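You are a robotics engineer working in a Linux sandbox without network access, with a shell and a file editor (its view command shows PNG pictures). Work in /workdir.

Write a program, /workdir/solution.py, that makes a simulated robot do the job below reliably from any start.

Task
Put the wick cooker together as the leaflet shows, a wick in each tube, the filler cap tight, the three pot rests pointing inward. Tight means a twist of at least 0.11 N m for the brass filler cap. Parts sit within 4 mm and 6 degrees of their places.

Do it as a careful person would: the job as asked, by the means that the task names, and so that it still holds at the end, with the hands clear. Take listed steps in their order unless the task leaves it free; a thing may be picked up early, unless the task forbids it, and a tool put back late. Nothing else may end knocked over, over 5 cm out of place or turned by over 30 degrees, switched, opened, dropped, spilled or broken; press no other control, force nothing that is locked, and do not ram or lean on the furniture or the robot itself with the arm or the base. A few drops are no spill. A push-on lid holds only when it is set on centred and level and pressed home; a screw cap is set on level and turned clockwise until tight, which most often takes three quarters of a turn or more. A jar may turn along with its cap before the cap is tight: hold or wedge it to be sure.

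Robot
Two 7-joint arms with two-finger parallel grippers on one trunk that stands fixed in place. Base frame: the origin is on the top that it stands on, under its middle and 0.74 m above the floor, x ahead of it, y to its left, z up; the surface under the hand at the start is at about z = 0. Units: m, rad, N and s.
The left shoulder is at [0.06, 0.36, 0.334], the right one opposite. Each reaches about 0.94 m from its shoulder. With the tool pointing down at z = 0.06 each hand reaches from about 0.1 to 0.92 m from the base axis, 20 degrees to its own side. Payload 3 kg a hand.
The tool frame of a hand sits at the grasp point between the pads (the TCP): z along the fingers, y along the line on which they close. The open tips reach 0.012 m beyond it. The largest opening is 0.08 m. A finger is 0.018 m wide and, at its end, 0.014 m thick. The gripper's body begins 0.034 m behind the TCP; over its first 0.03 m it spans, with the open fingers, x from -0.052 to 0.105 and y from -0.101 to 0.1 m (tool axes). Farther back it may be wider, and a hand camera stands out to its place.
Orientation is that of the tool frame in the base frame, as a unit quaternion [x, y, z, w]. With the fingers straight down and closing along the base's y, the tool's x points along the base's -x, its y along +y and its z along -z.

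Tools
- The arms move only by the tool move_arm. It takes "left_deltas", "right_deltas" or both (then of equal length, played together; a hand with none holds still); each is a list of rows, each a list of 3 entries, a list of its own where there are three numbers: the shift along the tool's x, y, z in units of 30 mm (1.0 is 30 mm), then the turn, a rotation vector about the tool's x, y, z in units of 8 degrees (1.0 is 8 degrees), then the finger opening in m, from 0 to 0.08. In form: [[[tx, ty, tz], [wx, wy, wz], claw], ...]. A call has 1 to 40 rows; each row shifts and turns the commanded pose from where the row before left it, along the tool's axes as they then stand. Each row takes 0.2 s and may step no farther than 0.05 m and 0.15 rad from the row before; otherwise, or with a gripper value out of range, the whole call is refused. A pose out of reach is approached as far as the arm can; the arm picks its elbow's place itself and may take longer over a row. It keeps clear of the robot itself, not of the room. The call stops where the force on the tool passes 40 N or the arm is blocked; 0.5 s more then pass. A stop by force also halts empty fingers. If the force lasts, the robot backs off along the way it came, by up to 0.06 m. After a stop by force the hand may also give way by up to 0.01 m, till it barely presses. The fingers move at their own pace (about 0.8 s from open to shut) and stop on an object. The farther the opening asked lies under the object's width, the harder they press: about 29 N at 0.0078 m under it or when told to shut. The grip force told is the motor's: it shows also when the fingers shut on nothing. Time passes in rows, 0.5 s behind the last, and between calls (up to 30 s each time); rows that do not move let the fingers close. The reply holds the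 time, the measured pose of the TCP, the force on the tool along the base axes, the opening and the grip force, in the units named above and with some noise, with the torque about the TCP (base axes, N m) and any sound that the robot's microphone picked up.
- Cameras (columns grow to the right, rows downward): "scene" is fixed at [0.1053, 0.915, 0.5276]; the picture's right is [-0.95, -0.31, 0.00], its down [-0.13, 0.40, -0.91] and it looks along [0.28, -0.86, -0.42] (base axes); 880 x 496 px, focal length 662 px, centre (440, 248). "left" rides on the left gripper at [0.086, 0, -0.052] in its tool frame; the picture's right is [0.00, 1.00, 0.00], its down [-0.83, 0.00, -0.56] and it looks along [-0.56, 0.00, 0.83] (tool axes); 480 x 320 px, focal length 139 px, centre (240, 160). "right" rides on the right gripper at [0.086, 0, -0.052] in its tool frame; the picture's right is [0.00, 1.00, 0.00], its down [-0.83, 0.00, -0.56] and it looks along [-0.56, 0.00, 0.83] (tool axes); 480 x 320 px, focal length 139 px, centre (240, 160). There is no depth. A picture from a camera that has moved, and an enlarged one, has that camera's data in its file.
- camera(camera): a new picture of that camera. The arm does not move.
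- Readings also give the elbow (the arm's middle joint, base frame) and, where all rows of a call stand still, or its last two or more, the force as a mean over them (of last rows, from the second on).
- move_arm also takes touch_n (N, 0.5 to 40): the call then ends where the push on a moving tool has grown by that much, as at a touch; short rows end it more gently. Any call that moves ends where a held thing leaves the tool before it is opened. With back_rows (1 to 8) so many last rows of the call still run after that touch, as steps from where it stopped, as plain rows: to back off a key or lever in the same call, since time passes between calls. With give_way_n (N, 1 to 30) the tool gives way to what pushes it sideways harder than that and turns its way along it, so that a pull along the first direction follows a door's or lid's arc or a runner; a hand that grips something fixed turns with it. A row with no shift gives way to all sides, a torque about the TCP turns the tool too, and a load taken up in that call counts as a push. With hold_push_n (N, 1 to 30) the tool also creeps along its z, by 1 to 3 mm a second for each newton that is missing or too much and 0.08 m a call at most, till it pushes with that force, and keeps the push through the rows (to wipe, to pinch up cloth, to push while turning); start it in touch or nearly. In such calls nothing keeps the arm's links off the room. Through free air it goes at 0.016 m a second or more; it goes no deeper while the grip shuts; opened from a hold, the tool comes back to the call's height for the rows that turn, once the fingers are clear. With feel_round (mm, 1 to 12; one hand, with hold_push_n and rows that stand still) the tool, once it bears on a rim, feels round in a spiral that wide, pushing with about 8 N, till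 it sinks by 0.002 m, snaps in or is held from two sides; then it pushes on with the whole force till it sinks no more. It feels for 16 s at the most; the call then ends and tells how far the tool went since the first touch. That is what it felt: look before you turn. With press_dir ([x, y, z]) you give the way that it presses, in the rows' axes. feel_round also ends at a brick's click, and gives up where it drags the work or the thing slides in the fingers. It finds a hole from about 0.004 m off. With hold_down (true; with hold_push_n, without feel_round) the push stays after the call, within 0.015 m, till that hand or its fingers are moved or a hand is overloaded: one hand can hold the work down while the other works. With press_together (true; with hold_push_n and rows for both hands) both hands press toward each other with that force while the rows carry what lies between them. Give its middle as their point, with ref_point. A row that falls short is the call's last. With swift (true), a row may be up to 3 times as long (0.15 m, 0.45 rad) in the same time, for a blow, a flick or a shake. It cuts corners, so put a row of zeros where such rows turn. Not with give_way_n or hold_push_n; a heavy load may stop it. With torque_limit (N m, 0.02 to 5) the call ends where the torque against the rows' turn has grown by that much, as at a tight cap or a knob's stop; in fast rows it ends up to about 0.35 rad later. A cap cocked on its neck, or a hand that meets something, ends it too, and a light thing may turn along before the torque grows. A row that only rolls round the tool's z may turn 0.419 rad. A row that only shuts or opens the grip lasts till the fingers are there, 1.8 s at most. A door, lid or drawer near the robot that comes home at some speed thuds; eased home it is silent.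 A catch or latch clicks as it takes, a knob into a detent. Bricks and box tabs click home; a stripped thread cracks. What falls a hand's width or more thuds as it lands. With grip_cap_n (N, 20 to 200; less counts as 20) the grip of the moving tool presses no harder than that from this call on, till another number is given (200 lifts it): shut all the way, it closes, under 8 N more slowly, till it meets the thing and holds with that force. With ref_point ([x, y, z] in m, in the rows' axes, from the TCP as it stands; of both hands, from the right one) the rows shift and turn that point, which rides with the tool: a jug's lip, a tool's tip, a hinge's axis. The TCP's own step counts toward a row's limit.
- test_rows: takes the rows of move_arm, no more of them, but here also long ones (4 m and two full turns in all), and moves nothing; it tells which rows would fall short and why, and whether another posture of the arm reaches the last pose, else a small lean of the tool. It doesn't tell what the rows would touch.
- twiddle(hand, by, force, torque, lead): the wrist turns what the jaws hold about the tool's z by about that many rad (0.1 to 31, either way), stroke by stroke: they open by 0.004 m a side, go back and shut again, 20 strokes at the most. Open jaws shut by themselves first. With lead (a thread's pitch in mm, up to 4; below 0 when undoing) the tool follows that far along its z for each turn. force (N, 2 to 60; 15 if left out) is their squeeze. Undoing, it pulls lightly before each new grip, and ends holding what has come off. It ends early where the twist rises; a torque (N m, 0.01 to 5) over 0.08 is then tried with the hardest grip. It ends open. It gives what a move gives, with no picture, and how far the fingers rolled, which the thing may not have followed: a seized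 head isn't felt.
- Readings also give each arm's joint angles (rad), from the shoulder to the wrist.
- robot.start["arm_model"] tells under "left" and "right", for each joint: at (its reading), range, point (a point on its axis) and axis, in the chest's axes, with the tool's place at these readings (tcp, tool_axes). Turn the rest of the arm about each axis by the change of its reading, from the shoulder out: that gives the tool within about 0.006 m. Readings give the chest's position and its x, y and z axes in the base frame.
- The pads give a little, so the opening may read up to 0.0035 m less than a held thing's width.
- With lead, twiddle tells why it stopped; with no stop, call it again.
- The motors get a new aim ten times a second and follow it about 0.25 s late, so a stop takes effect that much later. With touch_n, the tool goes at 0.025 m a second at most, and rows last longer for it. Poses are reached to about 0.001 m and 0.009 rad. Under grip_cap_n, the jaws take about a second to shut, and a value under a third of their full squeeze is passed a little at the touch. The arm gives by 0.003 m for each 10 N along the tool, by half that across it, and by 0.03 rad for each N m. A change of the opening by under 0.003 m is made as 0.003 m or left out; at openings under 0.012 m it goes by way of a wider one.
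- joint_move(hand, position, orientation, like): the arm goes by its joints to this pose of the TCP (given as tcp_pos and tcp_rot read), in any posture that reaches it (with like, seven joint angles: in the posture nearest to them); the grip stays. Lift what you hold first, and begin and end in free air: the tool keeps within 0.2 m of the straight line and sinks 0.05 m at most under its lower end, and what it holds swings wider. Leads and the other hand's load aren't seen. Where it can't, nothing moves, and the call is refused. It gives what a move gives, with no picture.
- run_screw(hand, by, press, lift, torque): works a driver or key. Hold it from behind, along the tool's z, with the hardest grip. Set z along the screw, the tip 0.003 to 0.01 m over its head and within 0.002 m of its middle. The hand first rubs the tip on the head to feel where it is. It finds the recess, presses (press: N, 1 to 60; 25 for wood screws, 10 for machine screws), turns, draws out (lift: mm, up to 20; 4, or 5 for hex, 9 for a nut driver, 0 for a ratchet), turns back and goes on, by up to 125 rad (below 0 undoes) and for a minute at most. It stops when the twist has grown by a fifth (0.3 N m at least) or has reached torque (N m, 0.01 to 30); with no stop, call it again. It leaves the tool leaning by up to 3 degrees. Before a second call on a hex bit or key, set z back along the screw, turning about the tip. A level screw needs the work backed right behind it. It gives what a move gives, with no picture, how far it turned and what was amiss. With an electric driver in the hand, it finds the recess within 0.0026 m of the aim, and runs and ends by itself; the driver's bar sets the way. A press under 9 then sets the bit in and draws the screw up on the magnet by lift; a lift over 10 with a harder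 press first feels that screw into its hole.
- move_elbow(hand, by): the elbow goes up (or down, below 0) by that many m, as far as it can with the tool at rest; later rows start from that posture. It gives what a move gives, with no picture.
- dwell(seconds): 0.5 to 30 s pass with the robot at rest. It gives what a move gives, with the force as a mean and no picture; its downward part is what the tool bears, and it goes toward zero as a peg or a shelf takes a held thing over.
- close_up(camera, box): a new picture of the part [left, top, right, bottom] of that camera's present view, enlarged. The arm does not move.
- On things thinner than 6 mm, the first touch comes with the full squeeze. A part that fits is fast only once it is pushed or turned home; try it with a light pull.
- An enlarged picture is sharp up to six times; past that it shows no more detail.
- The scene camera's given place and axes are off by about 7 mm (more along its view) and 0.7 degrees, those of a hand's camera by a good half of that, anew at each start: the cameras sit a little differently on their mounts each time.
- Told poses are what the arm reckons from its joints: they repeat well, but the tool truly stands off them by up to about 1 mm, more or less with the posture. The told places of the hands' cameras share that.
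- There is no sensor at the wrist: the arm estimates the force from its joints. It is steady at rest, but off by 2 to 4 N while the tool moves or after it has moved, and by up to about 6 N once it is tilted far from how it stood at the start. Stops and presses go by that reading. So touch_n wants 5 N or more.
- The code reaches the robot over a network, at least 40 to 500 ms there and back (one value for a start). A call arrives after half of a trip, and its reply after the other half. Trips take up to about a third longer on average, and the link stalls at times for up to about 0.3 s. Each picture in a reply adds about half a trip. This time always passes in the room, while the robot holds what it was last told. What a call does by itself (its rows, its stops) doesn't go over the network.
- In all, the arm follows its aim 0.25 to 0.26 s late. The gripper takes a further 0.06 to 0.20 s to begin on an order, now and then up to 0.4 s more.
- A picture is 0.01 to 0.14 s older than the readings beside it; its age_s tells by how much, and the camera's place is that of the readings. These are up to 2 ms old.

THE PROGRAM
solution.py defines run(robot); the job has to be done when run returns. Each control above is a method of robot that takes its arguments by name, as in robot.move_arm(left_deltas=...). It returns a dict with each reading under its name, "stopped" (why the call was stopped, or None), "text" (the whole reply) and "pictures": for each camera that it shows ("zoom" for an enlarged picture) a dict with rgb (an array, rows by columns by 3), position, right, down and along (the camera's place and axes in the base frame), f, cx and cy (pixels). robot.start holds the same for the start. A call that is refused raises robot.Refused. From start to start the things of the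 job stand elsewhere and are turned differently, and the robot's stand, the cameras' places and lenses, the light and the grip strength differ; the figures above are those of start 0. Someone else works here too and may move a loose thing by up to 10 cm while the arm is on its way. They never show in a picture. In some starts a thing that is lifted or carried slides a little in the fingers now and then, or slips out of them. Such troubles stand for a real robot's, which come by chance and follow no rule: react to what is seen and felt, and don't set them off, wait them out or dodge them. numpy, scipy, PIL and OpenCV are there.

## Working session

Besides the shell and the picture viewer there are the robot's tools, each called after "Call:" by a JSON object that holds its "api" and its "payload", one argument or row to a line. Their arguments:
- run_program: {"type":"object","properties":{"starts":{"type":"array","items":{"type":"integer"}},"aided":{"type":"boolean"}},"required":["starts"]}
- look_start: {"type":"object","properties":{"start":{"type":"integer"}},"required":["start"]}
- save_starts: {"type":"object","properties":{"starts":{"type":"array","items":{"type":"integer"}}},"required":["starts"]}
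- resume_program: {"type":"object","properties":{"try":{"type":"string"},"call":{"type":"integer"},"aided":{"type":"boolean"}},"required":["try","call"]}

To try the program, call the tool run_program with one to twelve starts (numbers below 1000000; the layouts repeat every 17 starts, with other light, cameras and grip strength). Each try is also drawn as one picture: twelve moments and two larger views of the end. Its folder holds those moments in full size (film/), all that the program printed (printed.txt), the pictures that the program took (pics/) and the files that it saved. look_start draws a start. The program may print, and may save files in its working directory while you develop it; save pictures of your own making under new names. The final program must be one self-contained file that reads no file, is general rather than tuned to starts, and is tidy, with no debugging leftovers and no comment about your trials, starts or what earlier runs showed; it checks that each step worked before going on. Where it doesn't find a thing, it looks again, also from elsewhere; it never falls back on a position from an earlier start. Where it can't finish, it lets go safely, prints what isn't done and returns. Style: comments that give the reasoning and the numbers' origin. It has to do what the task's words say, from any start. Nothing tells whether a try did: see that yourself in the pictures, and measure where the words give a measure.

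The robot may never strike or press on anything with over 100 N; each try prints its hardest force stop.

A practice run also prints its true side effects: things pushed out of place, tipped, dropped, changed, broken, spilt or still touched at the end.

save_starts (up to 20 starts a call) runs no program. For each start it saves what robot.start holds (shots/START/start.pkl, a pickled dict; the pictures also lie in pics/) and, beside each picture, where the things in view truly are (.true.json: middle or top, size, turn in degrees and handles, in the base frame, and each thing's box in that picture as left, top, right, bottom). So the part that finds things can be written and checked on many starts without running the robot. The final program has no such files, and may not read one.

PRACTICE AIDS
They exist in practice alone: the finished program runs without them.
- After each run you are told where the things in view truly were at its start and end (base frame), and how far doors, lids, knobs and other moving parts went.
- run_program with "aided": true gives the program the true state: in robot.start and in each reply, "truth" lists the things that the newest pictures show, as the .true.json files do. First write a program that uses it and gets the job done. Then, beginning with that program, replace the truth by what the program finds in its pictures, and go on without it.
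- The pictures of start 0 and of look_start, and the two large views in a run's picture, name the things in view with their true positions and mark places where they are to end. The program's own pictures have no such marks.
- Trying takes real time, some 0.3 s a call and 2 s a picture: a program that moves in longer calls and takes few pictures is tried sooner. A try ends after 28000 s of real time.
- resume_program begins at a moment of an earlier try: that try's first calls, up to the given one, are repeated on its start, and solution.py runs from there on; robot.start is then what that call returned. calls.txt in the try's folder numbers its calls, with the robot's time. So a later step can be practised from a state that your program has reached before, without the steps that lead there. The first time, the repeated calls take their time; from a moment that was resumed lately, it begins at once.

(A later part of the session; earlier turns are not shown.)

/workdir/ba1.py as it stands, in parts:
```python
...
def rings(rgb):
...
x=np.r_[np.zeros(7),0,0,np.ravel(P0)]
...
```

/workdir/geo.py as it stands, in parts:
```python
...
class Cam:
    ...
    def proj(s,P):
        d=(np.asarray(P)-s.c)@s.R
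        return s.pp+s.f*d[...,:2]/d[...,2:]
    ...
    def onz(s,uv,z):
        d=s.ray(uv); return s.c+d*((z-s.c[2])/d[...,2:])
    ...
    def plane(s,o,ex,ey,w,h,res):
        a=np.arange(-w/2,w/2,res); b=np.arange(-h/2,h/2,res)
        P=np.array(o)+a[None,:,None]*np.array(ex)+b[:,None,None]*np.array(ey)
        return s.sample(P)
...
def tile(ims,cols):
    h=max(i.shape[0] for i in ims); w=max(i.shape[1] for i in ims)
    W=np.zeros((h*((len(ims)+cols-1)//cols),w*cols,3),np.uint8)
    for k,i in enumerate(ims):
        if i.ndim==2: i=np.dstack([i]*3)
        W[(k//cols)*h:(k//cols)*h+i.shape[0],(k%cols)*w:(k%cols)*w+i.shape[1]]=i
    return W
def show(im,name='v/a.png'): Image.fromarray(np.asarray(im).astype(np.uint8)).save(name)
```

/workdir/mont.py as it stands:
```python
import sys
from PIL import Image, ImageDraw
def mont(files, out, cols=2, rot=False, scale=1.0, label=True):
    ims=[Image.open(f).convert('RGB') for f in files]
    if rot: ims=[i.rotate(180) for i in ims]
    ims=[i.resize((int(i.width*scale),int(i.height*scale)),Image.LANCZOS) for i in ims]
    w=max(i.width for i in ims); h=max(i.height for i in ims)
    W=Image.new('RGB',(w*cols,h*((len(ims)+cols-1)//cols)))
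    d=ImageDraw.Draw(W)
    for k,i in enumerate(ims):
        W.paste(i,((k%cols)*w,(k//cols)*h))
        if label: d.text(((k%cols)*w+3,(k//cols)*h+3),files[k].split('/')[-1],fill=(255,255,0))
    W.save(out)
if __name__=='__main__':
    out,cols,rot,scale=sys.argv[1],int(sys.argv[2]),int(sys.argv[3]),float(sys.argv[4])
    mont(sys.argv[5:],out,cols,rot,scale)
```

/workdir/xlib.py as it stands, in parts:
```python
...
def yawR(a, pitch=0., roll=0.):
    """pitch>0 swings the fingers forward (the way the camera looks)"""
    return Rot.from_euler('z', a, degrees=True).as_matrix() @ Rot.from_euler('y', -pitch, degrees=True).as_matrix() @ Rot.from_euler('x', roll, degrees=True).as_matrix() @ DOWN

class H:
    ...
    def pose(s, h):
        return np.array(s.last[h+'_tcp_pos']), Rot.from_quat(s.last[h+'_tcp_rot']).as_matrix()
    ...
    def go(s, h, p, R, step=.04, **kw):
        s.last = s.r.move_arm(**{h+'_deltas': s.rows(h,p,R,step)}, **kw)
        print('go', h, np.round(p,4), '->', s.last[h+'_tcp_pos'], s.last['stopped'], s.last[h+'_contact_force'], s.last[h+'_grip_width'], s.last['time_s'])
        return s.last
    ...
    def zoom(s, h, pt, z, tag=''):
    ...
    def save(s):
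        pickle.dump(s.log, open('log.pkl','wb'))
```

```bash
cd /workdir; ls runs; cat > m3.py <<'EOF'
from geo import *
exec(open('ba1.py').read().split('T=np.array')[0].split('log=pickle')[1].split('\n',1)[1])
log=pickle.load(open('runs/006_start0/log.pkl','rb'))
T=np.array([.362,.068])
obs=[]
for L in log:
    if L['tag']!='tubes': continue
    cam=Cam(L['pic'])
    for c in rings(cam.rgb):
        q=cam.onz(c.mean(0),.116)[:2]
        for k in range(6):
            a=np.radians(30+60*k)
            if np.linalg.norm(q-T-.038*np.array([np.cos(a),np.sin(a)]))<.016: obs.append((L,k,c))
def res(x):
    out=[]
    for L,k,c in obs:
        cam=Cam(L['pic'],x[:6]); a=np.radians(30+60*k)+x[9]
        q=cam.onz(c,x[8])[:,:2]-x[6:8]-.038*np.array([np.cos(a),np.sin(a)])
        n=np.linalg.norm(q,axis=1)
        out.append(np.linalg.lstsq(np.c_[q/n[:,None],np.ones(len(q))],n,rcond=None)[0][:2])
    return np.concatenate(out)*1000
r=least_squares(res,np.r_[np.zeros(6),T,.116,0],x_scale=1e-3)
print(len(obs),r.x[:3]*1000,np.degrees(r.x[3:6]),r.x[6:],np.std(r.fun))
corr=r.x[:6]; np.save('corr0L.npy',corr)
ims=[]
H=[L for L in log if L['tag']=='hand']
for i,L in enumerate(H):
    if i%2: 
        p,R=L['other']; cam=Cam(L['pic'],corr); c2=Cam(H[i-1]['pic'],corr)
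        ex=R[:,1] if i==3 else R[:,0]
        a=c2.plane(p-R[:,2]*.12,ex,R[:,2],.3,.3,.0005).copy()
        b=cam.plane(p-R[:,2]*.12,ex,R[:,2],.3,.3,.0005); m=b.sum(2)>0; m=cv2.erode(m.astype(np.uint8),np.ones((7,7)))>0; a[m]=b[m]
        for k in range(0,600,40):
            a[(k+20)%600,::5]=(255,0,0); a[::5,(k+20)%600]=(255,0,0)
        a[540,:]=(0,255,0); a[:,300]=(0,255,0)
        ims.append(a)
rooms=[L['pic']['rgb'][::-1,::-1] for L in log if L['tag']=='room']
show(np.vstack([np.pad(tile(ims,3),((0,0),(0,120),(0,0))),tile(rooms[:4],4)]))
EOF
python3 m3.py
```

```text
002_start0
003_start0
004_start0
005_start0
006_start0
30 [ 2.47996094  0.5229697  -8.54522368] [ 0.45230345  0.11062407 -0.16574705] [0.3622102  0.06906343 0.11695004 0.00501725] 0.07244705435366683
```

View /workdir/v/a.png

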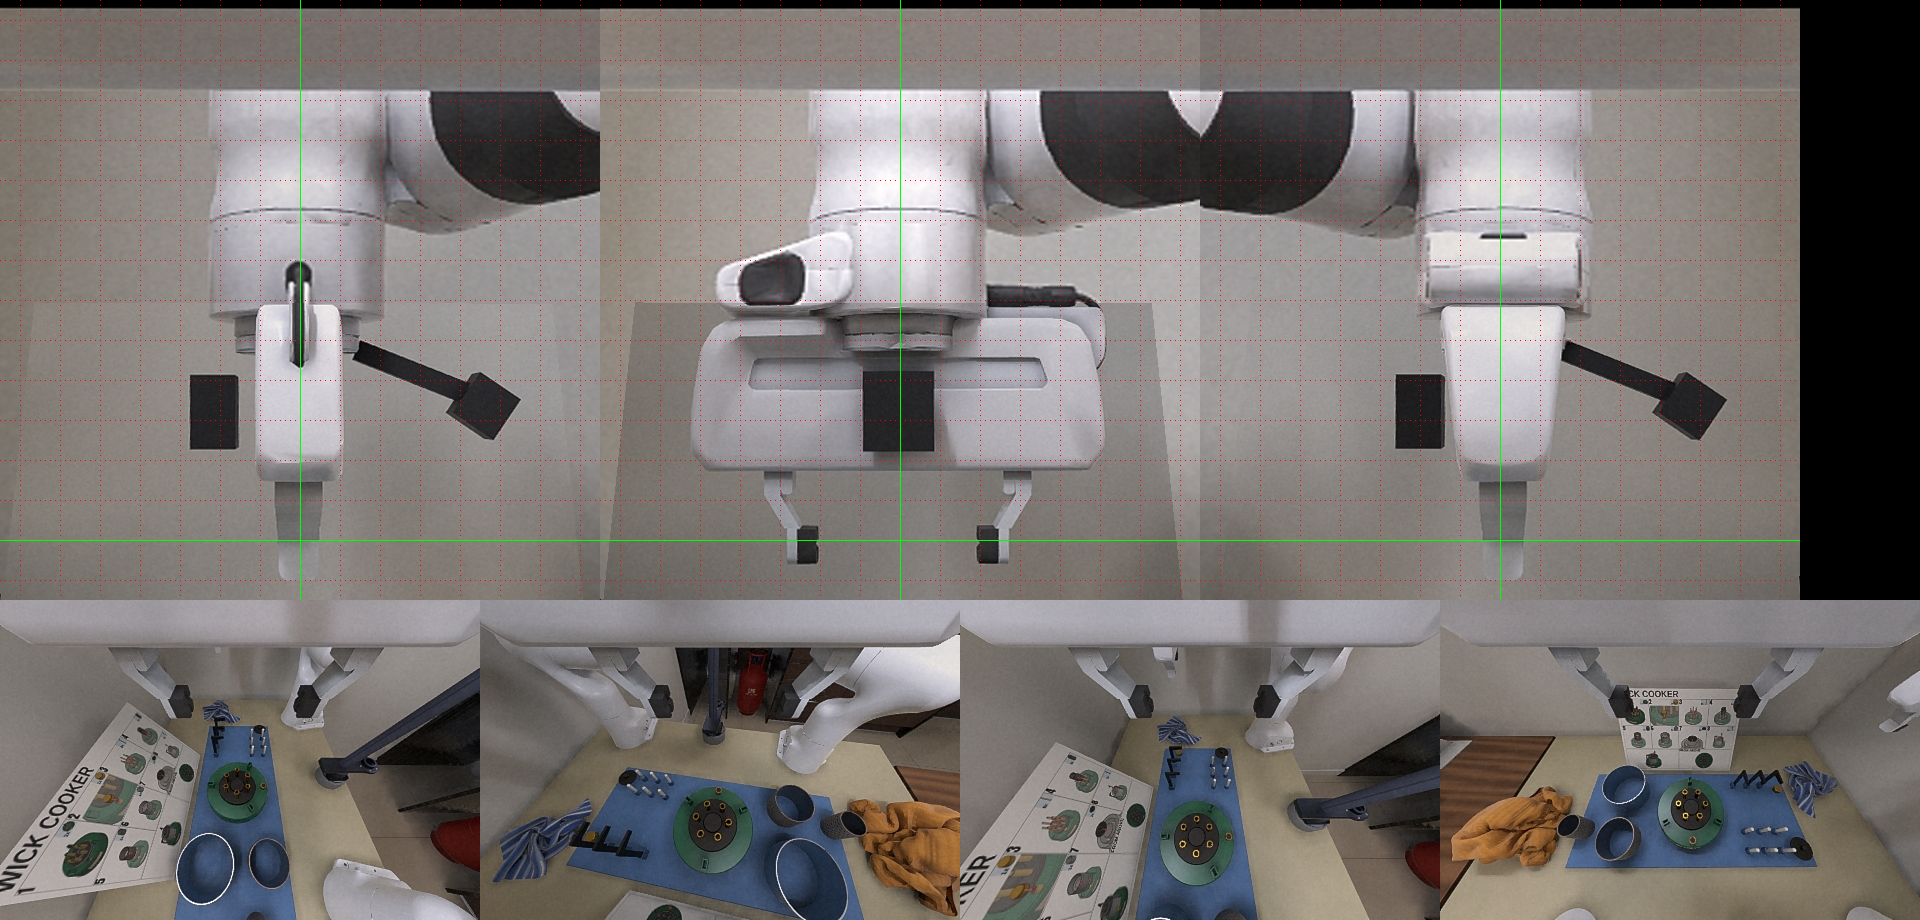

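```bash
cd /workdir; cat > m4.py <<'EOF'
from geo import *
from scipy.ndimage import maximum_filter
log=pickle.load(open('runs/004_start0/log.pkl','rb'))
corr=np.load('corr0R.npy')
t=np.linspace(0,2*np.pi,90,endpoint=False)
def prof(Ls,C,rs,zs):
    acc=np.zeros((len(zs),len(rs)))
    for L in Ls:
        cam=Cam(L['pic'],corr)
        g=np.log(cam.rgb.astype(np.float32)+10); g=cv2.GaussianBlur(g,(0,0),.8)
        Z,TT,RR=np.meshgrid(zs,t,rs,indexing='ij')
        uv=cam.proj(np.stack([C[0]+RR*np.cos(TT),C[1]+RR*np.sin(TT),Z],-1)).astype(np.float32).reshape(-1,len(rs),2)
        v=cv2.remap(g,uv[...,0],uv[...,1],cv2.INTER_LINEAR,borderMode=cv2.BORDER_REPLICATE).reshape(len(zs),len(t),len(rs),3)
        acc+=np.minimum(np.linalg.norm(np.gradient(v,axis=2),axis=3),.15).sum(1)
    return acc
from scipy.optimize import minimize
for tag,C,rs,zs in [('spreader',[.257,-.258],np.arange(.003,.034,.0002),np.arange(.006,.04,.0005)),('cap',[.443,-.26],np.arange(.009,.017,.0002),np.arange(.006,.03,.0005)),
   ('narrow',[.311,.404],np.arange(.022,.033,.0002),np.arange(.085,.1,.0005)),('wide',[.281,.271],np.arange(.043,.053,.0002),np.arange(.085,.1,.0005)),('shield',[.432,.278],np.arange(.06,.07,.0002),np.arange(.092,.108,.0005)),
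   ('wick',[.302,-.198],np.arange(.001,.012,.0002),np.arange(.02,.08,.0005))]:
    Ls=[L for L in log if L['tag']==tag]
    r=minimize(lambda c:-prof(Ls,np.array(C)+c*1e-3,rs,zs[::2]).max(),[.1,.3],method='Nelder-Mead',options=dict(xatol=.1,fatol=1,initial_simplex=[[0,0],[.7,0],[0,.7]]))
    acc=prof(Ls,np.array(C)+r.x*1e-3,rs,zs)
    pk=np.argwhere((acc==maximum_filter(acc,(9,5)))&(acc>acc.min()+.25*(acc.max()-acc.min())))
    print(tag,r.x.round(2),[(round(float(rs[j])*1e3,1),round(float(zs[i])*1e3,1),int(acc[i,j])) for i,j in pk])
ims=[]
def grid(a,step):
    a=np.clip(a*1.8,0,255).astype(np.uint8)
    a[::step,::5]=(255,0,0); a[::5,::step]=(255,0,0); return a
L=[L for L in log if L['tag'] in('resttop','restfoot')]
a=np.zeros((700,350,3),np.uint8)
for l in L[2:4]:
    b=Cam(l['pic'],corr).plane([.435,-.1990,.07],[1,0,0],[0,0,-1],.07,.14,.0002)[:700,:350]; m=b.sum(2)>0; a[m]=b[m]
ims.append(grid(a,50))
L=[L for L in log if L['tag']=='resttop']
ims.append(grid(Cam(L[3]['pic'],corr).plane([.435,-.197,.1365],[0,-1,0],[-1,0,0],.03,.07,.0001),100))
L=[L for L in log if L['tag']=='wicks']
ims.append(grid(Cam(L[4]['pic'],corr).plane([.257,-.258,.02],[.707,.707,0],[0,0,-1],.07,.06,.0002),50))
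show(tile(ims,3))
EOF
python3 m4.py
```

```text
spreader [-0.13  0.92] [(3.0, 11.0, 26), (3.8, 13.0, 24), (29.8, 20.0, 59), (6.8, 21.5, 38), (3.0, 22.5, 22), (6.6, 34.5, 51)]
cap [-0.31  0.77] [(13.4, 9.0, 26), (15.6, 13.0, 20), (13.4, 24.0, 65)]
narrow [-0.38  1.2 ] [(29.8, 87.5, 11), (32.8, 87.5, 10), (31.8, 88.5, 10), (27.6, 91.5, 20), (26.4, 93.0, 26), (29.0, 93.0, 21), (23.6, 97.5, 10)]
wide [-0.37  0.23] [(49.4, 86.0, 16), (48.0, 92.5, 30), (46.8, 94.0, 36), (49.2, 94.0, 25)]
shield [-0.38  0.41] [(67.4, 98.0, 20), (65.0, 99.5, 34), (63.6, 101.0, 37), (66.2, 101.5, 28), (65.0, 103.5, 22)]
wick [-0.   0.6] [(6.2, 20.5, 15), (1.0, 22.0, 20), (9.2, 22.5, 23), (2.2, 23.5, 29), (3.2, 24.5, 28), (1.2, 27.5, 30), (8.0, 27.5, 18), (5.8, 28.5, 27), (9.0, 33.0, 33), (5.6, 33.5, 47), (4.8, 42.0, 19), (4.8, 47.5, 20), (4.8, 54.0, 20), (4.8, 59.0, 20), (10.6, 63.0, 16), (4.8, 65.0, 22), (4.8, 68.5, 24), (2.0, 71.0, 21), (4.6, 74.0, 56), (3.0, 76.0, 45), (5.8, 78.5, 15), (1.0, 79.5, 25)]
```

View /workdir/v/a.png

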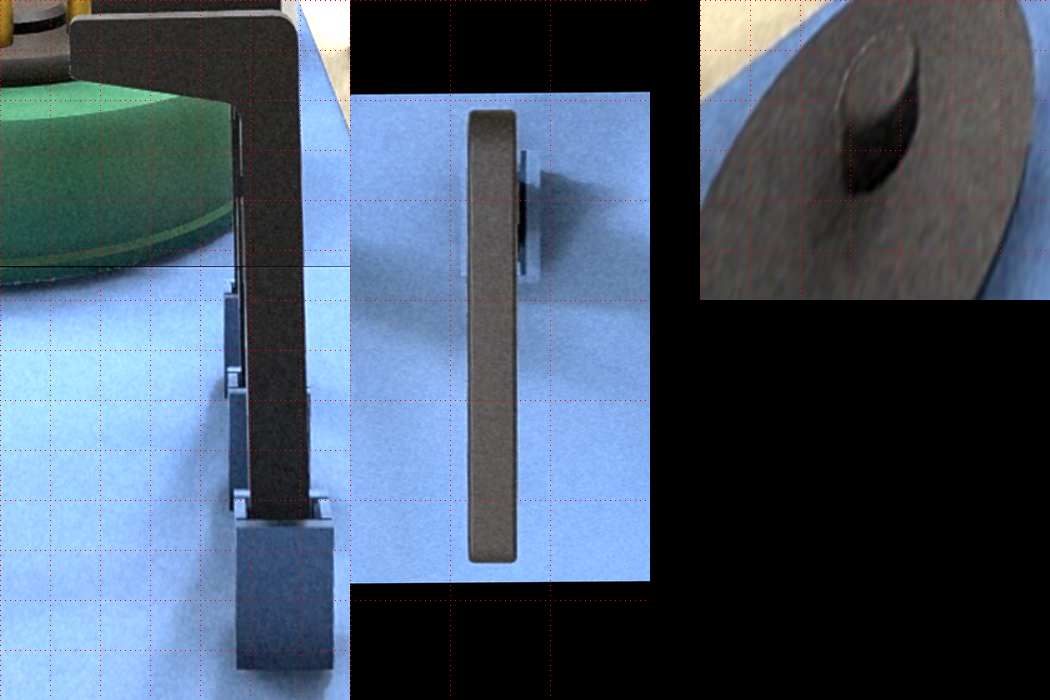

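```bash
cd /workdir
cat xlib.py > solution.py; cat >> solution.py <<'EOF'

def st(h,hand,r,tag=''):
    h.last=r
    print(tag, r['time_s'], r[hand+'_tcp_pos'], r[hand+'_tcp_rot'], 'F',r[hand+'_contact_force'],'T',r[hand+'_ft_torque'],'w',r[hand+'_grip_width'],r[hand+'_gripper_force'],r['stopped'], {k:v for k,v in r.items() if not k.startswith(('left','right','chest')) and k not in('text','truth','pictures','time_s','stopped')})
def grip(h,hand,g,**kw):
    h.grip[hand]=g; st(h,hand,h.r.move_arm(**{hand+'_deltas':[[[0,0,0],[0,0,0],g]]},**kw),'grip')
def tr(h,cam,names):
    r=h.r.camera(camera=cam)
    for t in r['truth']:
        if any(n in t['name'] for n in names): print('   TRUE',{k:v for k,v in t.items() if k not in('box','size')})
def run(robot):
    h = H(robot); R='right'
    h.go('left', [0.42, 0.40, 0.35], yawR(0))
    h.go(R,[0.4427,-0.2592,0.16],yawR(90))
    for i in range(3): st(h,R,robot.move_arm(right_deltas=[[[0,0,0],[0,0,0],.05]]),'zero')
    for i in range(5): st(h,R,robot.move_arm(right_deltas=[[[0.01,0,0],[0,0,0],.05]]),'x+.3')
    for i in range(5): st(h,R,robot.move_arm(right_deltas=[[[0,0.01,0],[0,0,0],.05]]),'y+.3')
    h.grip[R]=.05
    h.go(R,[0.4427,-0.2592,0.10],yawR(90),step=.02)
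    h.go(R,[0.4427,-0.2592,0.0245],yawR(90),step=.015)
    grip(h,R,0.0)
    h.zoom(R,h.pose(R)[0],4)
    h.go(R,[0.4427,-0.2592,0.20],yawR(90))
    h.zoom(R,h.pose(R)[0],4)
    N=np.array([0.2747,0.0686,0.0])
    h.go(R,N+[0,0,.2],yawR(90))
    h.go(R,N+[0,0,.105],yawR(90),step=.02)
    h.go(R,N+[0,0,.100],yawR(90),step=.02)
    h.zoom(R,h.pose(R)[0],4)
    st(h,R,h.go(R,N+[0,0,.07],yawR(90),step=.003,touch_n=6),'touch')
    tr(h,R,['cap','tank'])
    st(h,R,robot.twiddle(hand=R,by=3.0,force=15,torque=0.2,lead=2),'twiddle'); print(h.last['text'])
    tr(h,R,['cap','tank'])
    st(h,R,robot.twiddle(hand=R,by=15.0,force=15,torque=0.2,lead=2),'twiddle'); print(h.last['text'])
    tr(h,R,['cap','tank'])
    h.zoom(R,h.pose(R)[0],4)
    h.grip[R]=.04
    p,Q=h.pose(R); h.go(R,p+[0,0,.1],Q)
    h.save()
EOF
```

```text
(no output)
```

Call:
{"api": "run_program", "payload": {
  "starts": [0],
  "aided": true
}}

```text
start 0: the program ran to its end; ended at 119 s after 33 calls; force stops 0; side effects: none; picture: runs/007_start0/film.png
truly, at the start (base frame, m): green fuel tank middle [0.362, 0.068, 0.062], turned -90.0 degrees; cotton wick middle [0.252, -0.102, 0.041], turned -90.0 degrees; cotton wick middle [0.252, -0.15, 0.041], turned -90.0 degrees; cotton wick middle [0.252, -0.198, 0.041], turned -90.0 degrees; cotton wick middle [0.302, -0.102, 0.041], turned -90.0 degrees; cotton wick middle [0.302, -0.15, 0.041], turned -90.0 degrees; cotton wick middle [0.302, -0.198, 0.041], turned -90.0 degrees; narrow burner sleeve middle [0.311, 0.404, 0.051], turned -13.0 degrees; wide burner sleeve middle [0.281, 0.271, 0.051], turned 110.0 degrees; wind shield middle [0.432, 0.278, 0.054], turned -90.0 degrees; flame spreader middle [0.257, -0.258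, 0.021], turned -87.0 degrees; iron pot rest middle [0.438, -0.097, 0.072], turned 0.0 degrees; iron pot rest middle [0.438, -0.147, 0.072], turned 0.0 degrees; iron pot rest middle [0.439, -0.197, 0.072], turned 0.0 degrees; brass filler cap middle [0.443, -0.26, 0.016], turned 75.0 degrees; leaflet middle [0.627, 0.105, 0.133], turned -90.0 degrees
truly, at the end (base frame, m): green fuel tank middle [0.365, 0.069, 0.062], turned -90.0 degrees; cotton wick middle [0.252, -0.102, 0.041], turned -90.0 degrees; cotton wick middle [0.252, -0.15, 0.041], turned -90.0 degrees; cotton wick middle [0.252, -0.198, 0.041], turned -90.0 degrees; cotton wick middle [0.302, -0.102, 0.041], turned -90.0 degrees; cotton wick middle [0.302, -0.15, 0.041], turned -90.0 degrees; cotton wick middle [0.302, -0.198, 0.041], turned -90.0 degrees; narrow burner sleeve middle [0.311, 0.404, 0.051], turned -13.0 degrees; wide burner sleeve middle [0.281, 0.271, 0.051], turned 110.0 degrees; wind shield middle [0.432, 0.278, 0.054], turned -90.0 degrees; flame spreader middle [0.257, -0.258, 0.021], turned -87.0 degrees; iron pot rest middle [0.438, -0.097, 0.071], turned 0.0 degrees; iron pot rest middle [0.438, -0.147, 0.071], turned 0.0 degrees; iron pot rest middle [0.438, -0.197, 0.071], turned 0.0 degrees; brass filler cap middle [0.278, 0.07, 0.074], turned 57.0 degrees; blue work board middle [0.362, 0.068, 0.018], turned -90.0 degrees
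.001, 1.0, 0.0, 0.0]
left_contact_force: [0.3, 0.8, -1.9]
left_mean force: [0.33, 0.75, -1.93]
left_ft_torque: [-0.22, -0.13, -0.14]
left_grip_width: 0.0799
left_gripper_force: 0.1
left_joint angles: [0.04, -0.604, -0.136, 2.595, -0.084, 1.147, -0.035]
left_elbow: [-0.051, 0.3761, 0.6409]
right_tcp_pos: [0.2744, 0.0679, 0.085]
right_tcp_rot: [0.475, 0.88, 0.005, 0.002]
right_contact_force: [0.2, -2.1, 2.3]
right_mean force: [-0.66, -2.03, 2.73]
right_ft_torque: [-0.13, -0.29, -0.17]
right_grip_width: 0.0411
right_gripper_force: 0.1
right_joint angles: [1.215, 0.281, -0.098, 2.473, 0.063, 0.379, 2.053]
right_elbow: [0.126, -0.2069, 0.615]
chest position: [-0.0, 0.0, 0.334]
chest axes: [[1.0, 0.0, 0.0], [0.0, 1.0, 0.0], [0.0, 0.0, 1.0]]
fingers rolled: 3.002
strokes: 4
   TRUE {'name': 'green fuel tank', 'centre': [0.363, 0.069, 0.062], 'yaw': -91.0, 'tilt': 0, 'foot_top_z': [0.008, 0.116]}
   TRUE {'name': 'brass filler cap', 'centre': [0.276, 0.07, 0.076], 'yaw': -132.0, 'tilt': 0, 'foot_top_z': [0.068, 0.084]}
twiddle 115.9 [0.2773, 0.0697, 0.0852] [-0.068, 0.998, 0.003, 0.006] F [-0.2, -0.4, 1.2] T [-0.23, -0.25, 0.08] w 0.0403 0.0 the twist at the wrist rose to the torque asked for {'fingers rolled': 8.046, 'strokes': 7}
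time_s: 115.9
left_tcp_pos: [0.4198, 0.3997, 0.3503]
left_tcp_rot: [-0.001, 1.0, 0.0, 0.0]
left_contact_force: [0.0, 1.0, -1.3]
left_mean force: [-0.05, 1.07, -1.24]
left_ft_torque: [-0.26, -0.17, -0.17]
left_grip_width: 0.0799
left_gripper_force: 0.1
left_joint angles: [0.04, -0.604, -0.134, 2.595, -0.084, 1.147, -0.035]
left_elbow: [-0.051, 0.3761, 0.6409]
right_tcp_pos: [0.2773, 0.0697, 0.0852]
right_tcp_rot: [-0.068, 0.998, 0.003, 0.006]
right_contact_force: [-0.2, -0.4, 1.2]
right_mean force: [-0.19, -0.35, 1.17]
right_ft_torque: [-0.23, -0.25, 0.08]
right_grip_width: 0.0403
right_gripper_force: 0.0
right_joint angles: [1.073, 0.284, 0.026, 2.464, -0.037, 0.382, 0.997]
right_elbow: [0.1381, -0.2121, 0.614]
chest position: [-0.0, 0.0, 0.334]
chest axes: [[1.0, 0.0, 0.0], [0.0, 1.0, 0.0], [0.0, 0.0, 1.0]]
fingers rolled: 8.046
strokes: 7
stopped: the twist at the wrist rose to the torque asked for
   TRUE {'name': 'green fuel tank', 'centre': [0.365, 0.069, 0.062], 'yaw': -90.0, 'tilt': 0, 'foot_top_z': [0.008, 0.116]}
   TRUE {'name': 'brass filler cap', 'centre': [0.278, 0.07, 0.074], 'yaw': 57.0, 'tilt': 0, 'foot_top_z': [0.066, 0.082]}
go right [0.2773 0.0697 0.1852] -> [0.2777, 0.0688, 0.1849] None [0.2, -0.9, 1.0] 0.0403 118.4
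```

```bash
cd /workdir; grep -v -E '^(left_|chest|right_(joint|elbow|tcp|contact|ft|grip))' runs/007_start0/printed.txt | cut -c1-330
```

```text
go left [0.42 0.4  0.35] -> [0.42, 0.3998, 0.3496] None [-0.7, 0.2, -1.0] 0.0799 2.4
go right [ 0.4427 -0.2592  0.16  ] -> [0.4425, -0.2595, 0.1596] None [1.0, 1.2, 2.1] 0.0799 5.9
zero 7.4 [0.4426, -0.2593, 0.1596] [-0.705, 0.71, 0.0, 0.001] F [0.4, 0.9, 2.0] T [-0.17, -0.13, 0.03] w 0.05 0.2 None {}
zero 8.5 [0.4426, -0.2593, 0.1596] [-0.705, 0.71, 0.0, 0.001] F [0.4, 0.9, 1.9] T [-0.19, -0.13, 0.02] w 0.05 0.1 None {}
zero 9.5 [0.4426, -0.2593, 0.1596] [-0.705, 0.71, 0.0, 0.001] F [0.4, 0.8, 2.0] T [-0.18, -0.13, 0.02] w 0.05 0.0 None {}
x+.3 10.6 [0.4426, -0.2593, 0.1596] [-0.705, 0.71, 0.0, 0.001] F [0.4, 0.9, 2.0] T [-0.19, -0.13, 0.02] w 0.05 0.1 None {}
x+.3 11.6 [0.4431, -0.2601, 0.1593] [-0.705, 0.71, 0.0, 0.001] F [0.2, 1.5, 1.7] T [-0.13, -0.11, 0.11] w 0.05 0.0 None {}
x+.3 12.6 [0.4431, -0.26, 0.1592] [-0.705, 0.71, 0.0, 0.001] F [0.2, 1.5, 1.7] T [-0.12, -0.11, 0.11] w 0.05 0.1 None {}
x+.3 13.7 [0.4431, -0.26, 0.1592] [-0.705, 0.71, 0.0, 0.001] F [0.1, 1.6, 1.7] T [-0.14, -0.11, 0.11] w 0.05 0.0 None {}
x+.3 14.8 [0.4421, -0.2603, 0.1592] [-0.705, 0.71, 0.0, 0.001] F [0.6, 1.1, 1.5] T [-0.21, -0.02, 0.2] w 0.05 0.1 None {}
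y+.3 15.8 [0.4422, -0.2603, 0.1593] [-0.705, 0.71, 0.0, 0.001] F [0.6, 1.1, 1.5] T [-0.2, -0.03, 0.21] w 0.05 0.1 None {}
y+.3 16.8 [0.4422, -0.2603, 0.1593] [-0.705, 0.71, 0.0, 0.001] F [0.5, 1.2, 1.5] T [-0.21, -0.03, 0.2] w 0.05 0.0 None {}
y+.3 17.9 [0.4422, -0.2603, 0.1593] [-0.705, 0.71, 0.0, 0.001] F [0.6, 1.1, 1.5] T [-0.22, -0.01, 0.21] w 0.05 0.0 None {}
y+.3 19.0 [0.4412, -0.2608, 0.1593] [-0.705, 0.71, 0.0, 0.001] F [0.6, 1.2, 1.4] T [-0.13, 0.01, 0.18] w 0.05 0.1 None {}
y+.3 20.1 [0.4413, -0.2608, 0.1593] [-0.705, 0.71, 0.0, 0.001] F [0.7, 1.2, 1.4] T [-0.12, 0.01, 0.19] w 0.05 0.0 None {}
go right [ 0.4427 -0.2592  0.1   ] -> [0.4425, -0.2591, 0.1004] None [-0.4, 0.3, 1.6] 0.05 21.5
go right [ 0.4427 -0.2592  0.0245] -> [0.4419, -0.2598, 0.0241] None [-0.8, 0.8, 3.3] 0.05 23.6
grip 25.1 [0.4419, -0.2598, 0.0242] [0.708, -0.706, -0.001, 0.002] F [-1.1, 0.2, 3.7] T [-0.13, -0.26, -0.05] w 0.0259 29.3 None {}
go right [ 0.4427 -0.2592  0.2   ] -> [0.4427, -0.2587, 0.2007] None [1.0, 0.2, -0.1] 0.0259 27.4
go right [0.2747 0.0686 0.2   ] -> [0.276, 0.0698, 0.1982] None [-0.8, -1.1, 0.4] 0.0259 30.9
go right [0.2747 0.0686 0.105 ] -> [0.2752, 0.0687, 0.1053] None [-0.5, 1.0, 2.5] 0.0259 32.8
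go right [0.2747 0.0686 0.1   ] -> [0.2743, 0.0681, 0.0999] None [-0.8, 0.7, 2.7] 0.0259 33.8
go right [0.2747 0.0686 0.07  ] -> [0.2743, 0.0684, 0.0853] stopped in row 7 (right hand): the force on the tool changed by as much as was asked; the commanded pose now lies on the row's line, as far along as the tool got [-1.0, 0.0, 2.1] 0.0259 36.5
touch 36.5 [0.2743, 0.0684, 0.0853] [0.708, -0.706, -0.001, -0.001] F [-1.0, 0.0, 2.1] T [-0.09, -0.14, -0.01] w 0.0259 28.9 stopped in row 7 (right hand): the force on the tool changed by as much as was asked; the commanded pose now lies on the row's line, as far along as the tool got {'stopped in row 7 (right hand)': "the forc
   TRUE {'name': 'green fuel tank', 'centre': [0.362, 0.068, 0.062], 'yaw': -90.0, 'tilt': 0, 'foot_top_z': [0.008, 0.116]}
   TRUE {'name': 'brass filler cap', 'centre': [0.274, 0.068, 0.077], 'yaw': 76.0, 'tilt': 0, 'foot_top_z': [0.069, 0.085]}
twiddle 56.3 [0.2744, 0.0679, 0.085] [0.475, 0.88, 0.005, 0.002] F [0.2, -2.1, 2.3] T [-0.13, -0.29, -0.17] w 0.0411 0.1 None {'fingers rolled': 3.002, 'strokes': 4}
time_s: 56.3
right_mean force: [-0.66, -2.03, 2.73]
fingers rolled: 3.002
strokes: 4
   TRUE {'name': 'green fuel tank', 'centre': [0.363, 0.069, 0.062], 'yaw': -91.0, 'tilt': 0, 'foot_top_z': [0.008, 0.116]}
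   TRUE {'name': 'brass filler cap', 'centre': [0.276, 0.07, 0.076], 'yaw': -132.0, 'tilt': 0, 'foot_top_z': [0.068, 0.084]}
twiddle 115.9 [0.2773, 0.0697, 0.0852] [-0.068, 0.998, 0.003, 0.006] F [-0.2, -0.4, 1.2] T [-0.23, -0.25, 0.08] w 0.0403 0.0 the twist at the wrist rose to the torque asked for {'fingers rolled': 8.046, 'strokes': 7}
time_s: 115.9
right_mean force: [-0.19, -0.35, 1.17]
fingers rolled: 8.046
strokes: 7
stopped: the twist at the wrist rose to the torque asked for
   TRUE {'name': 'green fuel tank', 'centre': [0.365, 0.069, 0.062], 'yaw': -90.0, 'tilt': 0, 'foot_top_z': [0.008, 0.116]}
   TRUE {'name': 'brass filler cap', 'centre': [0.278, 0.07, 0.074], 'yaw': 57.0, 'tilt': 0, 'foot_top_z': [0.066, 0.082]}
go right [0.2773 0.0697 0.1852] -> [0.2777, 0.0688, 0.1849] None [0.2, -0.9, 1.0] 0.0403 118.4
```

```bash
cd /workdir
tail -12 runs/007_start0/calls.txt; mkdir -p src; cat > src/b_arm.py <<'EOF'
# ----------------------------------------------------------------------------------------------
# Arms
# ----------------------------------------------------------------------------------------------
UP = np.array([0., 0., 1.])
DOWN = np.diag([-1., 1., -1.])  # fingers down, closing along y, camera on the robot's side


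class Trouble(Exception):
    """A step went wrong in a way that a new look and another attempt may mend."""


def unit(v):
    return v / np.linalg.norm(v, axis=-1, keepdims=True)


def wrap(angle):
    return (angle + np.pi) % (2 * np.pi) - np.pi


def turn(rotvec):
    return Rotation.from_rotvec(rotvec).as_matrix()


def rotvec_of(matrix):
    return Rotation.from_matrix(matrix).as_rotvec()


def swing(axis):
    """The rotation vector of the shortest turn from straight up to this axis."""
    side = np.cross(UP, axis)
    size = np.linalg.norm(side)
    return side * np.arctan2(size, axis[2]) / size if size > 1e-9 else np.zeros(3)


def heading(angle):
    return np.array([np.cos(angle), np.sin(angle), 0.])


def tool_rotation(yaw, lean=0.):
    """Fingers down with the camera looking towards `yaw`; a lean swings the fingers that way too."""
    return turn(UP * yaw) @ turn([0., -lean, 0.]) @ DOWN


class Arm:
    """One arm, moved to poses in the base frame.

    Rows count from the commanded pose, which the robot does not tell, so it is tracked here (`aim`).
    """

    def __init__(self, robot, side):
        self.robot, self.side = robot, side
        self.sign = 1 if side == 'left' else -1
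        start = robot.start
        self.shoulder = (np.array(start['chest position'])
                         + np.array(start['arm_model'][side]['point'][0]) @ np.array(start['chest axes']))
        self.read(start)
        self.aim = self.p, self.R
        self.jaw = min(self.width, 0.08)
        self.mount = np.zeros(6)  # the camera's true shift and turn against its told place
        self.calibrated = False

    def read(self, reply):
        self.p = np.array(reply[self.side + '_tcp_pos'])
        self.R = Rotation.from_quat(reply[self.side + '_tcp_rot']).as_matrix()
        self.width = reply[self.side + '_grip_width']
        self.force = np.array(reply[self.side + '_contact_force'])
        self.torque = np.array(reply[self.side + '_ft_torque'])
        self.joints = np.array(reply[self.side + '_joint angles'])
        return reply

    def posture(self, p, R):
        """The elbow-up posture for a tool pose: (room to the nearest limit in rad, wrist roll, elbow, wrist).

        Link lengths and ranges are those of robot.start["arm_model"]. This is a quick first sieve
        and tells which way round the wrist has to turn; test_rows has the last word.
        """
        upper, fore = np.hypot(.316, .0825), np.hypot(.384, .0825)
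        z = R[:, 2]
        flange = p - .207 * z - self.shoulder
        along = unit(flange * [1, 1, 0])
        for _ in range(8):  # the wrist stands .088 m off the tool's axis, towards the forearm
            out = unit(along - (along @ z) * z + 1e-9)
            wrist = flange - .088 * out
            radial = unit(wrist * [1, 1, 0])
            reach = np.clip(np.linalg.norm(wrist), .1, .7192)
            slope = np.arctan2(wrist @ radial, wrist[2])
            rise = slope - np.arccos((upper**2 + reach**2 - fore**2) / (2 * upper * reach))
            fall = slope + np.arccos((fore**2 + reach**2 - upper**2) / (2 * fore * reach)) + .2116
            along = np.sin(fall) * radial + np.cos(fall) * UP
        q2 = rise - .2554
        q4 = fall - q2
        q6 = np.arctan2(along @ out, along @ z)
        if (z @ radial) * np.cos(fall) - z[2] * np.sin(fall) < 0:  # the wrist would have to flip over
            q6 = -q6
        roll = np.arctan2(np.cross(out, -R[:, 0]) @ -z, out @ -R[:, 0])
        roll = wrap(roll + self.sign * .785)  # 0 in the middle of the last joint's range of +-2.86
        room = min(3.03 - q4, q4 - .75, 1.3 + q2, q6 - .1, 2.9 - q6, 2.7 - abs(roll),
                   5 * (wrist @ radial - .14))
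        elbow = upper * (np.sin(rise) * radial + np.cos(rise) * UP)
        return room, roll, self.shoulder + elbow, self.shoulder + wrist

    def polar(self, p, R):
        """A pose as numbers to sweep between: bearing, radius, height, unwrapped yaw, lean vector."""
        d = p - self.shoulder
        bearing = np.arctan2(d[1], d[0])
        lean = swing(-R[:, 2])
        flat = turn(-lean) @ R
        yaw = np.arctan2(-flat[1, 0], -flat[0, 0])
        expected = bearing + self.posture(p, R)[1] - self.sign * .785
        return np.r_[bearing, np.hypot(d[0], d[1]), p[2], expected + wrap(yaw - expected), lean[:2]]

    def sweep(self, first, last):
        """Poses on an arc about the arm's base, which keeps out of the unreachable middle."""
        a, b = self.polar(*first), self.polar(*last)
        d = b - a
        length = np.linalg.norm([d[0] * max(a[1], b[1]), d[1], d[2]])
        poses = []
        for share in self.shares(max(length / .04, np.linalg.norm(d[3:]) / .125)):
            v = a + share * d
            p = self.shoulder * [1, 1, 0] + v[1] * heading(v[0]) + v[2] * UP
            poses.append((p, turn([v[4], v[5], 0]) @ tool_rotation(v[3])))
        return poses

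    def line(self, first, last, step=.03):
        spin = rotvec_of(first[1].T @ last[1])
        count = max(np.linalg.norm(last[0] - first[0]) / step, np.linalg.norm(spin) / .1)
        return [(first[0] + s * (last[0] - first[0]), first[1] @ turn(s * spin)) for s in self.shares(count)]

    @staticmethod
    def shares(count):
        """Shares of a way in steps of at most 1 / count, with a gentle start and end."""
        steps = np.ones(max(1, int(np.ceil(count))))
        if len(steps) > 1:
            steps = np.r_[.4, steps, .4]
        return np.cumsum(steps) / steps.sum()

    def rows(self, poses):
        p0, R0 = self.aim
        rows = []
        for p, R in poses:
            rows.append([(R0.T @ (p - p0) / .03).tolist(), (rotvec_of(R0.T @ R) / np.radians(8)).tolist(),
                         float(self.jaw)])
            p0, R0 = p, R
        return rows

    def reaches(self, poses):
        """Whether the robot can follow these poses without meeting a limit or itself."""
        kept = poses[::-1][::int(np.ceil(len(poses) / 40))][::-1]
        try:
            return 'every row is in reach' in self.robot.test_rows(**{self.side + '_deltas': self.rows(kept)})['text']
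        except self.robot.Refused:
            return False

    def follow(self, poses, **options):
        """Move through the poses; returns why the robot stopped early, or None."""
        for first in range(0, len(poses), 40):
            part = poses[first:first + 40]
            travelled = np.linalg.norm(part[-1][0] - self.aim[0])
            reply = self.read(self.robot.move_arm(**{self.side + '_deltas': self.rows(part)}, **options))
            p, R = part[-1]
            miss, twist = self.p - p, rotvec_of(R.T @ self.R)
            if reply['stopped'] or np.linalg.norm(miss) > .005 or np.linalg.norm(twist) > .04:
                self.aim = self.p, self.R
                return reply['stopped'] or 'fell short'
            # Joint friction leaves a random miss of up to 1 mm; only a lasting one is a drift of the aim.
            gain = .3 if travelled > .02 else 0.
            self.aim = p + gain * miss, R @ turn(gain * twist)
        return None

    def go(self, p, R=None, step=.03, **options):
        return self.follow(self.line(self.aim, (p, self.aim[1] if R is None else R), step), **options)

    def set_jaw(self, opening):
        self.jaw = opening
        self.follow([self.aim])
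        return self.width
EOF
cat > xhead.py <<'EOF'
import numpy as np, cv2, pickle, time
from scipy.spatial.transform import Rotation
from scipy.optimize import least_squares
EOF
cat xhead.py src/b_arm.py > solution.py; cat >> solution.py <<'EOF'

def st(a,tag=''):
    print(tag, a.p.round(4), 'F',a.force,'T',a.torque,'w',a.width,'yaw %.2f'%np.degrees(np.arctan2(-a.R[1,0],-a.R[0,0])), 'err',((a.p-a.aim[0])*1e3).round(1), np.degrees(rotvec_of(a.R@a.aim[1].T)).round(2))
def tr(robot,cam,names):
    r=robot.camera(camera=cam)
    for t in r['truth']:
        if any(n in t['name'] for n in names): print('   TRUE',{k:v for k,v in t.items() if k not in('box','size')})
def run(robot):
    a=Arm(robot,'right'); st(a)
    print(a.posture(a.p,a.R), a.joints)
    p,R=a.aim
    a.jaw=.04
    for s in range(8):
        r=a.follow([(a.aim[0],a.aim[1]@turn([0,0,.02]))]*3); st(a,'air')
    a.set_jaw(0); st(a,'grip')
    for s in range(14):
        r=a.follow([(a.aim[0],a.aim[1]@turn([0,0,.01]))]*3); st(a,'tw')
        if s%3==0: tr(robot,'right',['cap','tank'])
    tr(robot,'right',['cap','tank'])
    a.set_jaw(.04); st(a,'open')
    tr(robot,'right',['cap','tank'])
    a.go(a.p+[0,0,.12])
    # settle trials
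    rng=np.random.default_rng(0)
    for i in range(6):
        t=np.array([.36,.0,.15])+rng.uniform(-1,1,3)*[.06,.2,0]; R=tool_rotation(rng.uniform(0,2),rng.uniform(-.3,0))
        a.follow(a.sweep(a.aim,(t+[0,0,.08],R))); st(a,'sweep')
        print(a.posture(a.p,a.R)[:2],a.joints)
        a.go(t,step=.015); st(a,' down')
        goal=t.copy()
        for k in range(3):
            goal=a.aim[0]+(t-a.p)*.8
            a.follow([(goal+[0,0,.005],R),(goal+[0,0,.003],R),(goal,R)]); print('    settle',((a.p-t)*1e3).round(1),np.degrees(rotvec_of(a.R@R.T)).round(2))
        a.go(a.aim[0]-[0,0,.005],step=.003,touch_n=6); print('    on',((a.p-t)*1e3).round(1))
        a.go(t+[0,0,.08])
EOF
```

```text
22 30.9 s move_arm
23 32.8 s move_arm
24 33.8 s move_arm
25 34.1 s close_up
26 36.5 s move_arm
27 36.8 s camera
28 56.3 s twiddle
29 56.8 s camera
30 115.9 s twiddle
31 116.2 s camera
32 116.7 s close_up
33 118.4 s move_arm
```

Call:
{"api": "resume_program", "payload": {
  "try": "007_start0",
  "call": 30,
  "aided": true
}}

```text
start 0: the program ran to its end; ended at 238 s after 74 calls; force stops 0; side effects: none; picture: runs/008_start0/film.png
truly, at the start (base frame, m): green fuel tank middle [0.362, 0.068, 0.062], turned -90.0 degrees; cotton wick middle [0.252, -0.102, 0.041], turned -90.0 degrees; cotton wick middle [0.252, -0.15, 0.041], turned -90.0 degrees; cotton wick middle [0.252, -0.198, 0.041], turned -90.0 degrees; cotton wick middle [0.302, -0.102, 0.041], turned -90.0 degrees; cotton wick middle [0.302, -0.15, 0.041], turned -90.0 degrees; cotton wick middle [0.302, -0.198, 0.041], turned -90.0 degrees; narrow burner sleeve middle [0.311, 0.404, 0.051], turned -13.0 degrees; wide burner sleeve middle [0.281, 0.271, 0.051], turned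 110.0 degrees; wind shield middle [0.432, 0.278, 0.054], turned -90.0 degrees; flame spreader middle [0.257, -0.258, 0.021], turned -87.0 degrees; iron pot rest middle [0.438, -0.097, 0.072], turned 0.0 degrees; iron pot rest middle [0.438, -0.147, 0.072], turned 0.0 degrees; iron pot rest middle [0.439, -0.197, 0.072], turned 0.0 degrees; brass filler cap middle [0.443, -0.26, 0.016], turned 75.0 degrees; leaflet middle [0.627, 0.105, 0.133], turned -90.0 degrees
truly, at the end (base frame, m): green fuel tank middle [0.365, 0.069, 0.062], turned -91.0 degrees; cotton wick middle [0.252, -0.102, 0.041], turned -90.0 degrees; cotton wick middle [0.252, -0.15, 0.041], turned -90.0 degrees; cotton wick middle [0.252, -0.198, 0.041], turned -90.0 degrees; cotton wick middle [0.302, -0.102, 0.041], turned -90.0 degrees; cotton wick middle [0.302, -0.15, 0.041], turned -90.0 degrees; cotton wick middle [0.302, -0.198, 0.041], turned -90.0 degrees; narrow burner sleeve middle [0.311, 0.404, 0.051], turned -13.0 degrees; wide burner sleeve middle [0.281, 0.271, 0.051], turned 110.0 degrees; wind shield middle [0.432, 0.278, 0.054], turned -90.0 degrees; flame spreader middle [0.257, -0.258, 0.021], turned -87.0 degrees; iron pot rest middle [0.438, -0.097, 0.071], turned 0.0 degrees; iron pot rest middle [0.438, -0.147, 0.071], turned 0.0 degrees; iron pot rest middle [0.438, -0.197, 0.071], turned 0.0 degrees; brass filler cap middle [0.278, 0.07, 0.074], turned 57.0 degrees; blue work board middle [0.362, 0.068, 0.018], turned -90.0 degrees
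) [ 1.052  0.099 -0.197  2.225  0.019  0.841 -0.248]
 down [0.4096 0.0431 0.1498] F [ 0.2 -0.7  2.1] T [0.22 0.06 0.06] w 0.04 yaw 62.42 err [ 0.   0.3 -0.1] [-0.09 -0.01  0.04]
    settle [-0.   0.2  0.2] [ 0.02 -0.03  0.12]
    settle [-0.2  0.1 -0.3] [-0.13  0.01  0.12]
    settle [ 0.1 -0.4 -0.2] [-0.13  0.01  0.12]
    on [ 0.4 -0.6 -4.8]
sweep [ 0.3982 -0.1994  0.2299] F [-0.8  2.1  1.1] T [-0.4  -0.09 -0.02] w 0.04 yaw 3.91 err [ 0.2 -0.3 -0.1] [ 0.27 -0.03  0.02]
(np.float64(0.32789319070072587), np.float64(-1.1164873794589312)) [ 0.784 -0.356 -0.365  2.7   -0.119  0.852  0.459]
 down [ 0.3975 -0.1994  0.1496] F [0.6 0.5 2.3] T [-0.15 -0.18  0.17] w 0.04 yaw 4.02 err [-0.3 -0.3 -0.3] [ 0.11 -0.03  0.1 ]
    settle [ 0.5  0.8 -0.2] [-0.17 -0.18  0.17]
    settle [-0.1 -0.2  0. ] [-0.17 -0.18  0.17]
    settle [ 0.1 -0.2  0. ] [-0.17 -0.18  0.17]
    on [-0.2  0.2 -4.4]
sweep [0.3212 0.1458 0.2291] F [0.5 0.  0.8] T [ 0.   -0.17  0.11] w 0.04 yaw 34.33 err [ 0.1  0.4 -0.6] [ 0.03  0.04 -0.02]
(np.float64(0.9633256630319932), np.float64(-1.2072436597366958)) [ 1.162  0.26  -0.096  1.976  0.119  1.065  0.403]
 down [0.321  0.1455 0.1495] F [-0.3 -0.4  2.6] T [ 0.01 -0.17  0.15] w 0.04 yaw 34.33 err [-0.1  0.2 -0.3] [ 0.02  0.03 -0.01]
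    settle [ 0.1  0.3 -0.3] [ 0.05  0.06 -0.03]
    settle [ 0.2 -0.3 -0.1] [ 0.05  0.06 -0.03]
    settle [-0.3  0.2  0.2] [ 0.05  0.06 -0.03]
    on [-0.4  0.4 -4.8]
sweep [ 0.3034 -0.1502  0.2297] F [-0.4  1.5  2.7] T [0.02 0.03 0.18] w 0.04 yaw 74.20 err [ 0.   0.1 -0.2] [0.05 0.04 0.02]
(np.float64(0.1908244399973138), np.float64(-0.2765865283685045)) [ 0.958 -0.517 -0.239  2.836 -0.22   0.92  -0.396]
 down [ 0.3029 -0.1512  0.1501] F [-1.8  0.1  1.7] T [-0.11 -0.22  0.19] w 0.04 yaw 74.05 err [-0.3 -0.6  0.1] [-0.02  0.08 -0.1 ]
    settle [ 0.1  0.3 -0.2] [-0.    0.14 -0.13]
    settle [0.1 0.4 0.3] [-0.    0.14 -0.13]
    settle [ 0.4 -0.8 -0.1] [-0.    0.14 -0.13]
    on [ 0.2 -0.7 -5.2]
sweep [0.345  0.1989 0.2285] F [0.  0.  0.4] T [-0.03 -0.28  0.02] w 0.04 yaw 78.54 err [-0.7  0.  -1. ] [-0.19 -0.   -0.01]
(np.float64(0.9735879465144978), np.float64(-0.5385253936097483)) [ 1.194  0.4   -0.098  1.775  0.007  1.075 -0.274]
 down [0.3452 0.1988 0.1498] F [0.1 0.  2.9] T [-0.02  0.05  0.05] w 0.04 yaw 78.54 err [-0.6 -0.1 -0.1] [-0.13 -0.   -0.01]
    settle [-0.3  0.   0.3] [-0.27 -0.01 -0.02]
    settle [ 0.4 -0.5 -0.5] [-0.27 -0.01 -0.02]
    settle [-0.   0.2 -0.3] [-0.27 -0.01 -0.02]
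    on [-0.   0.4 -5.4]
```

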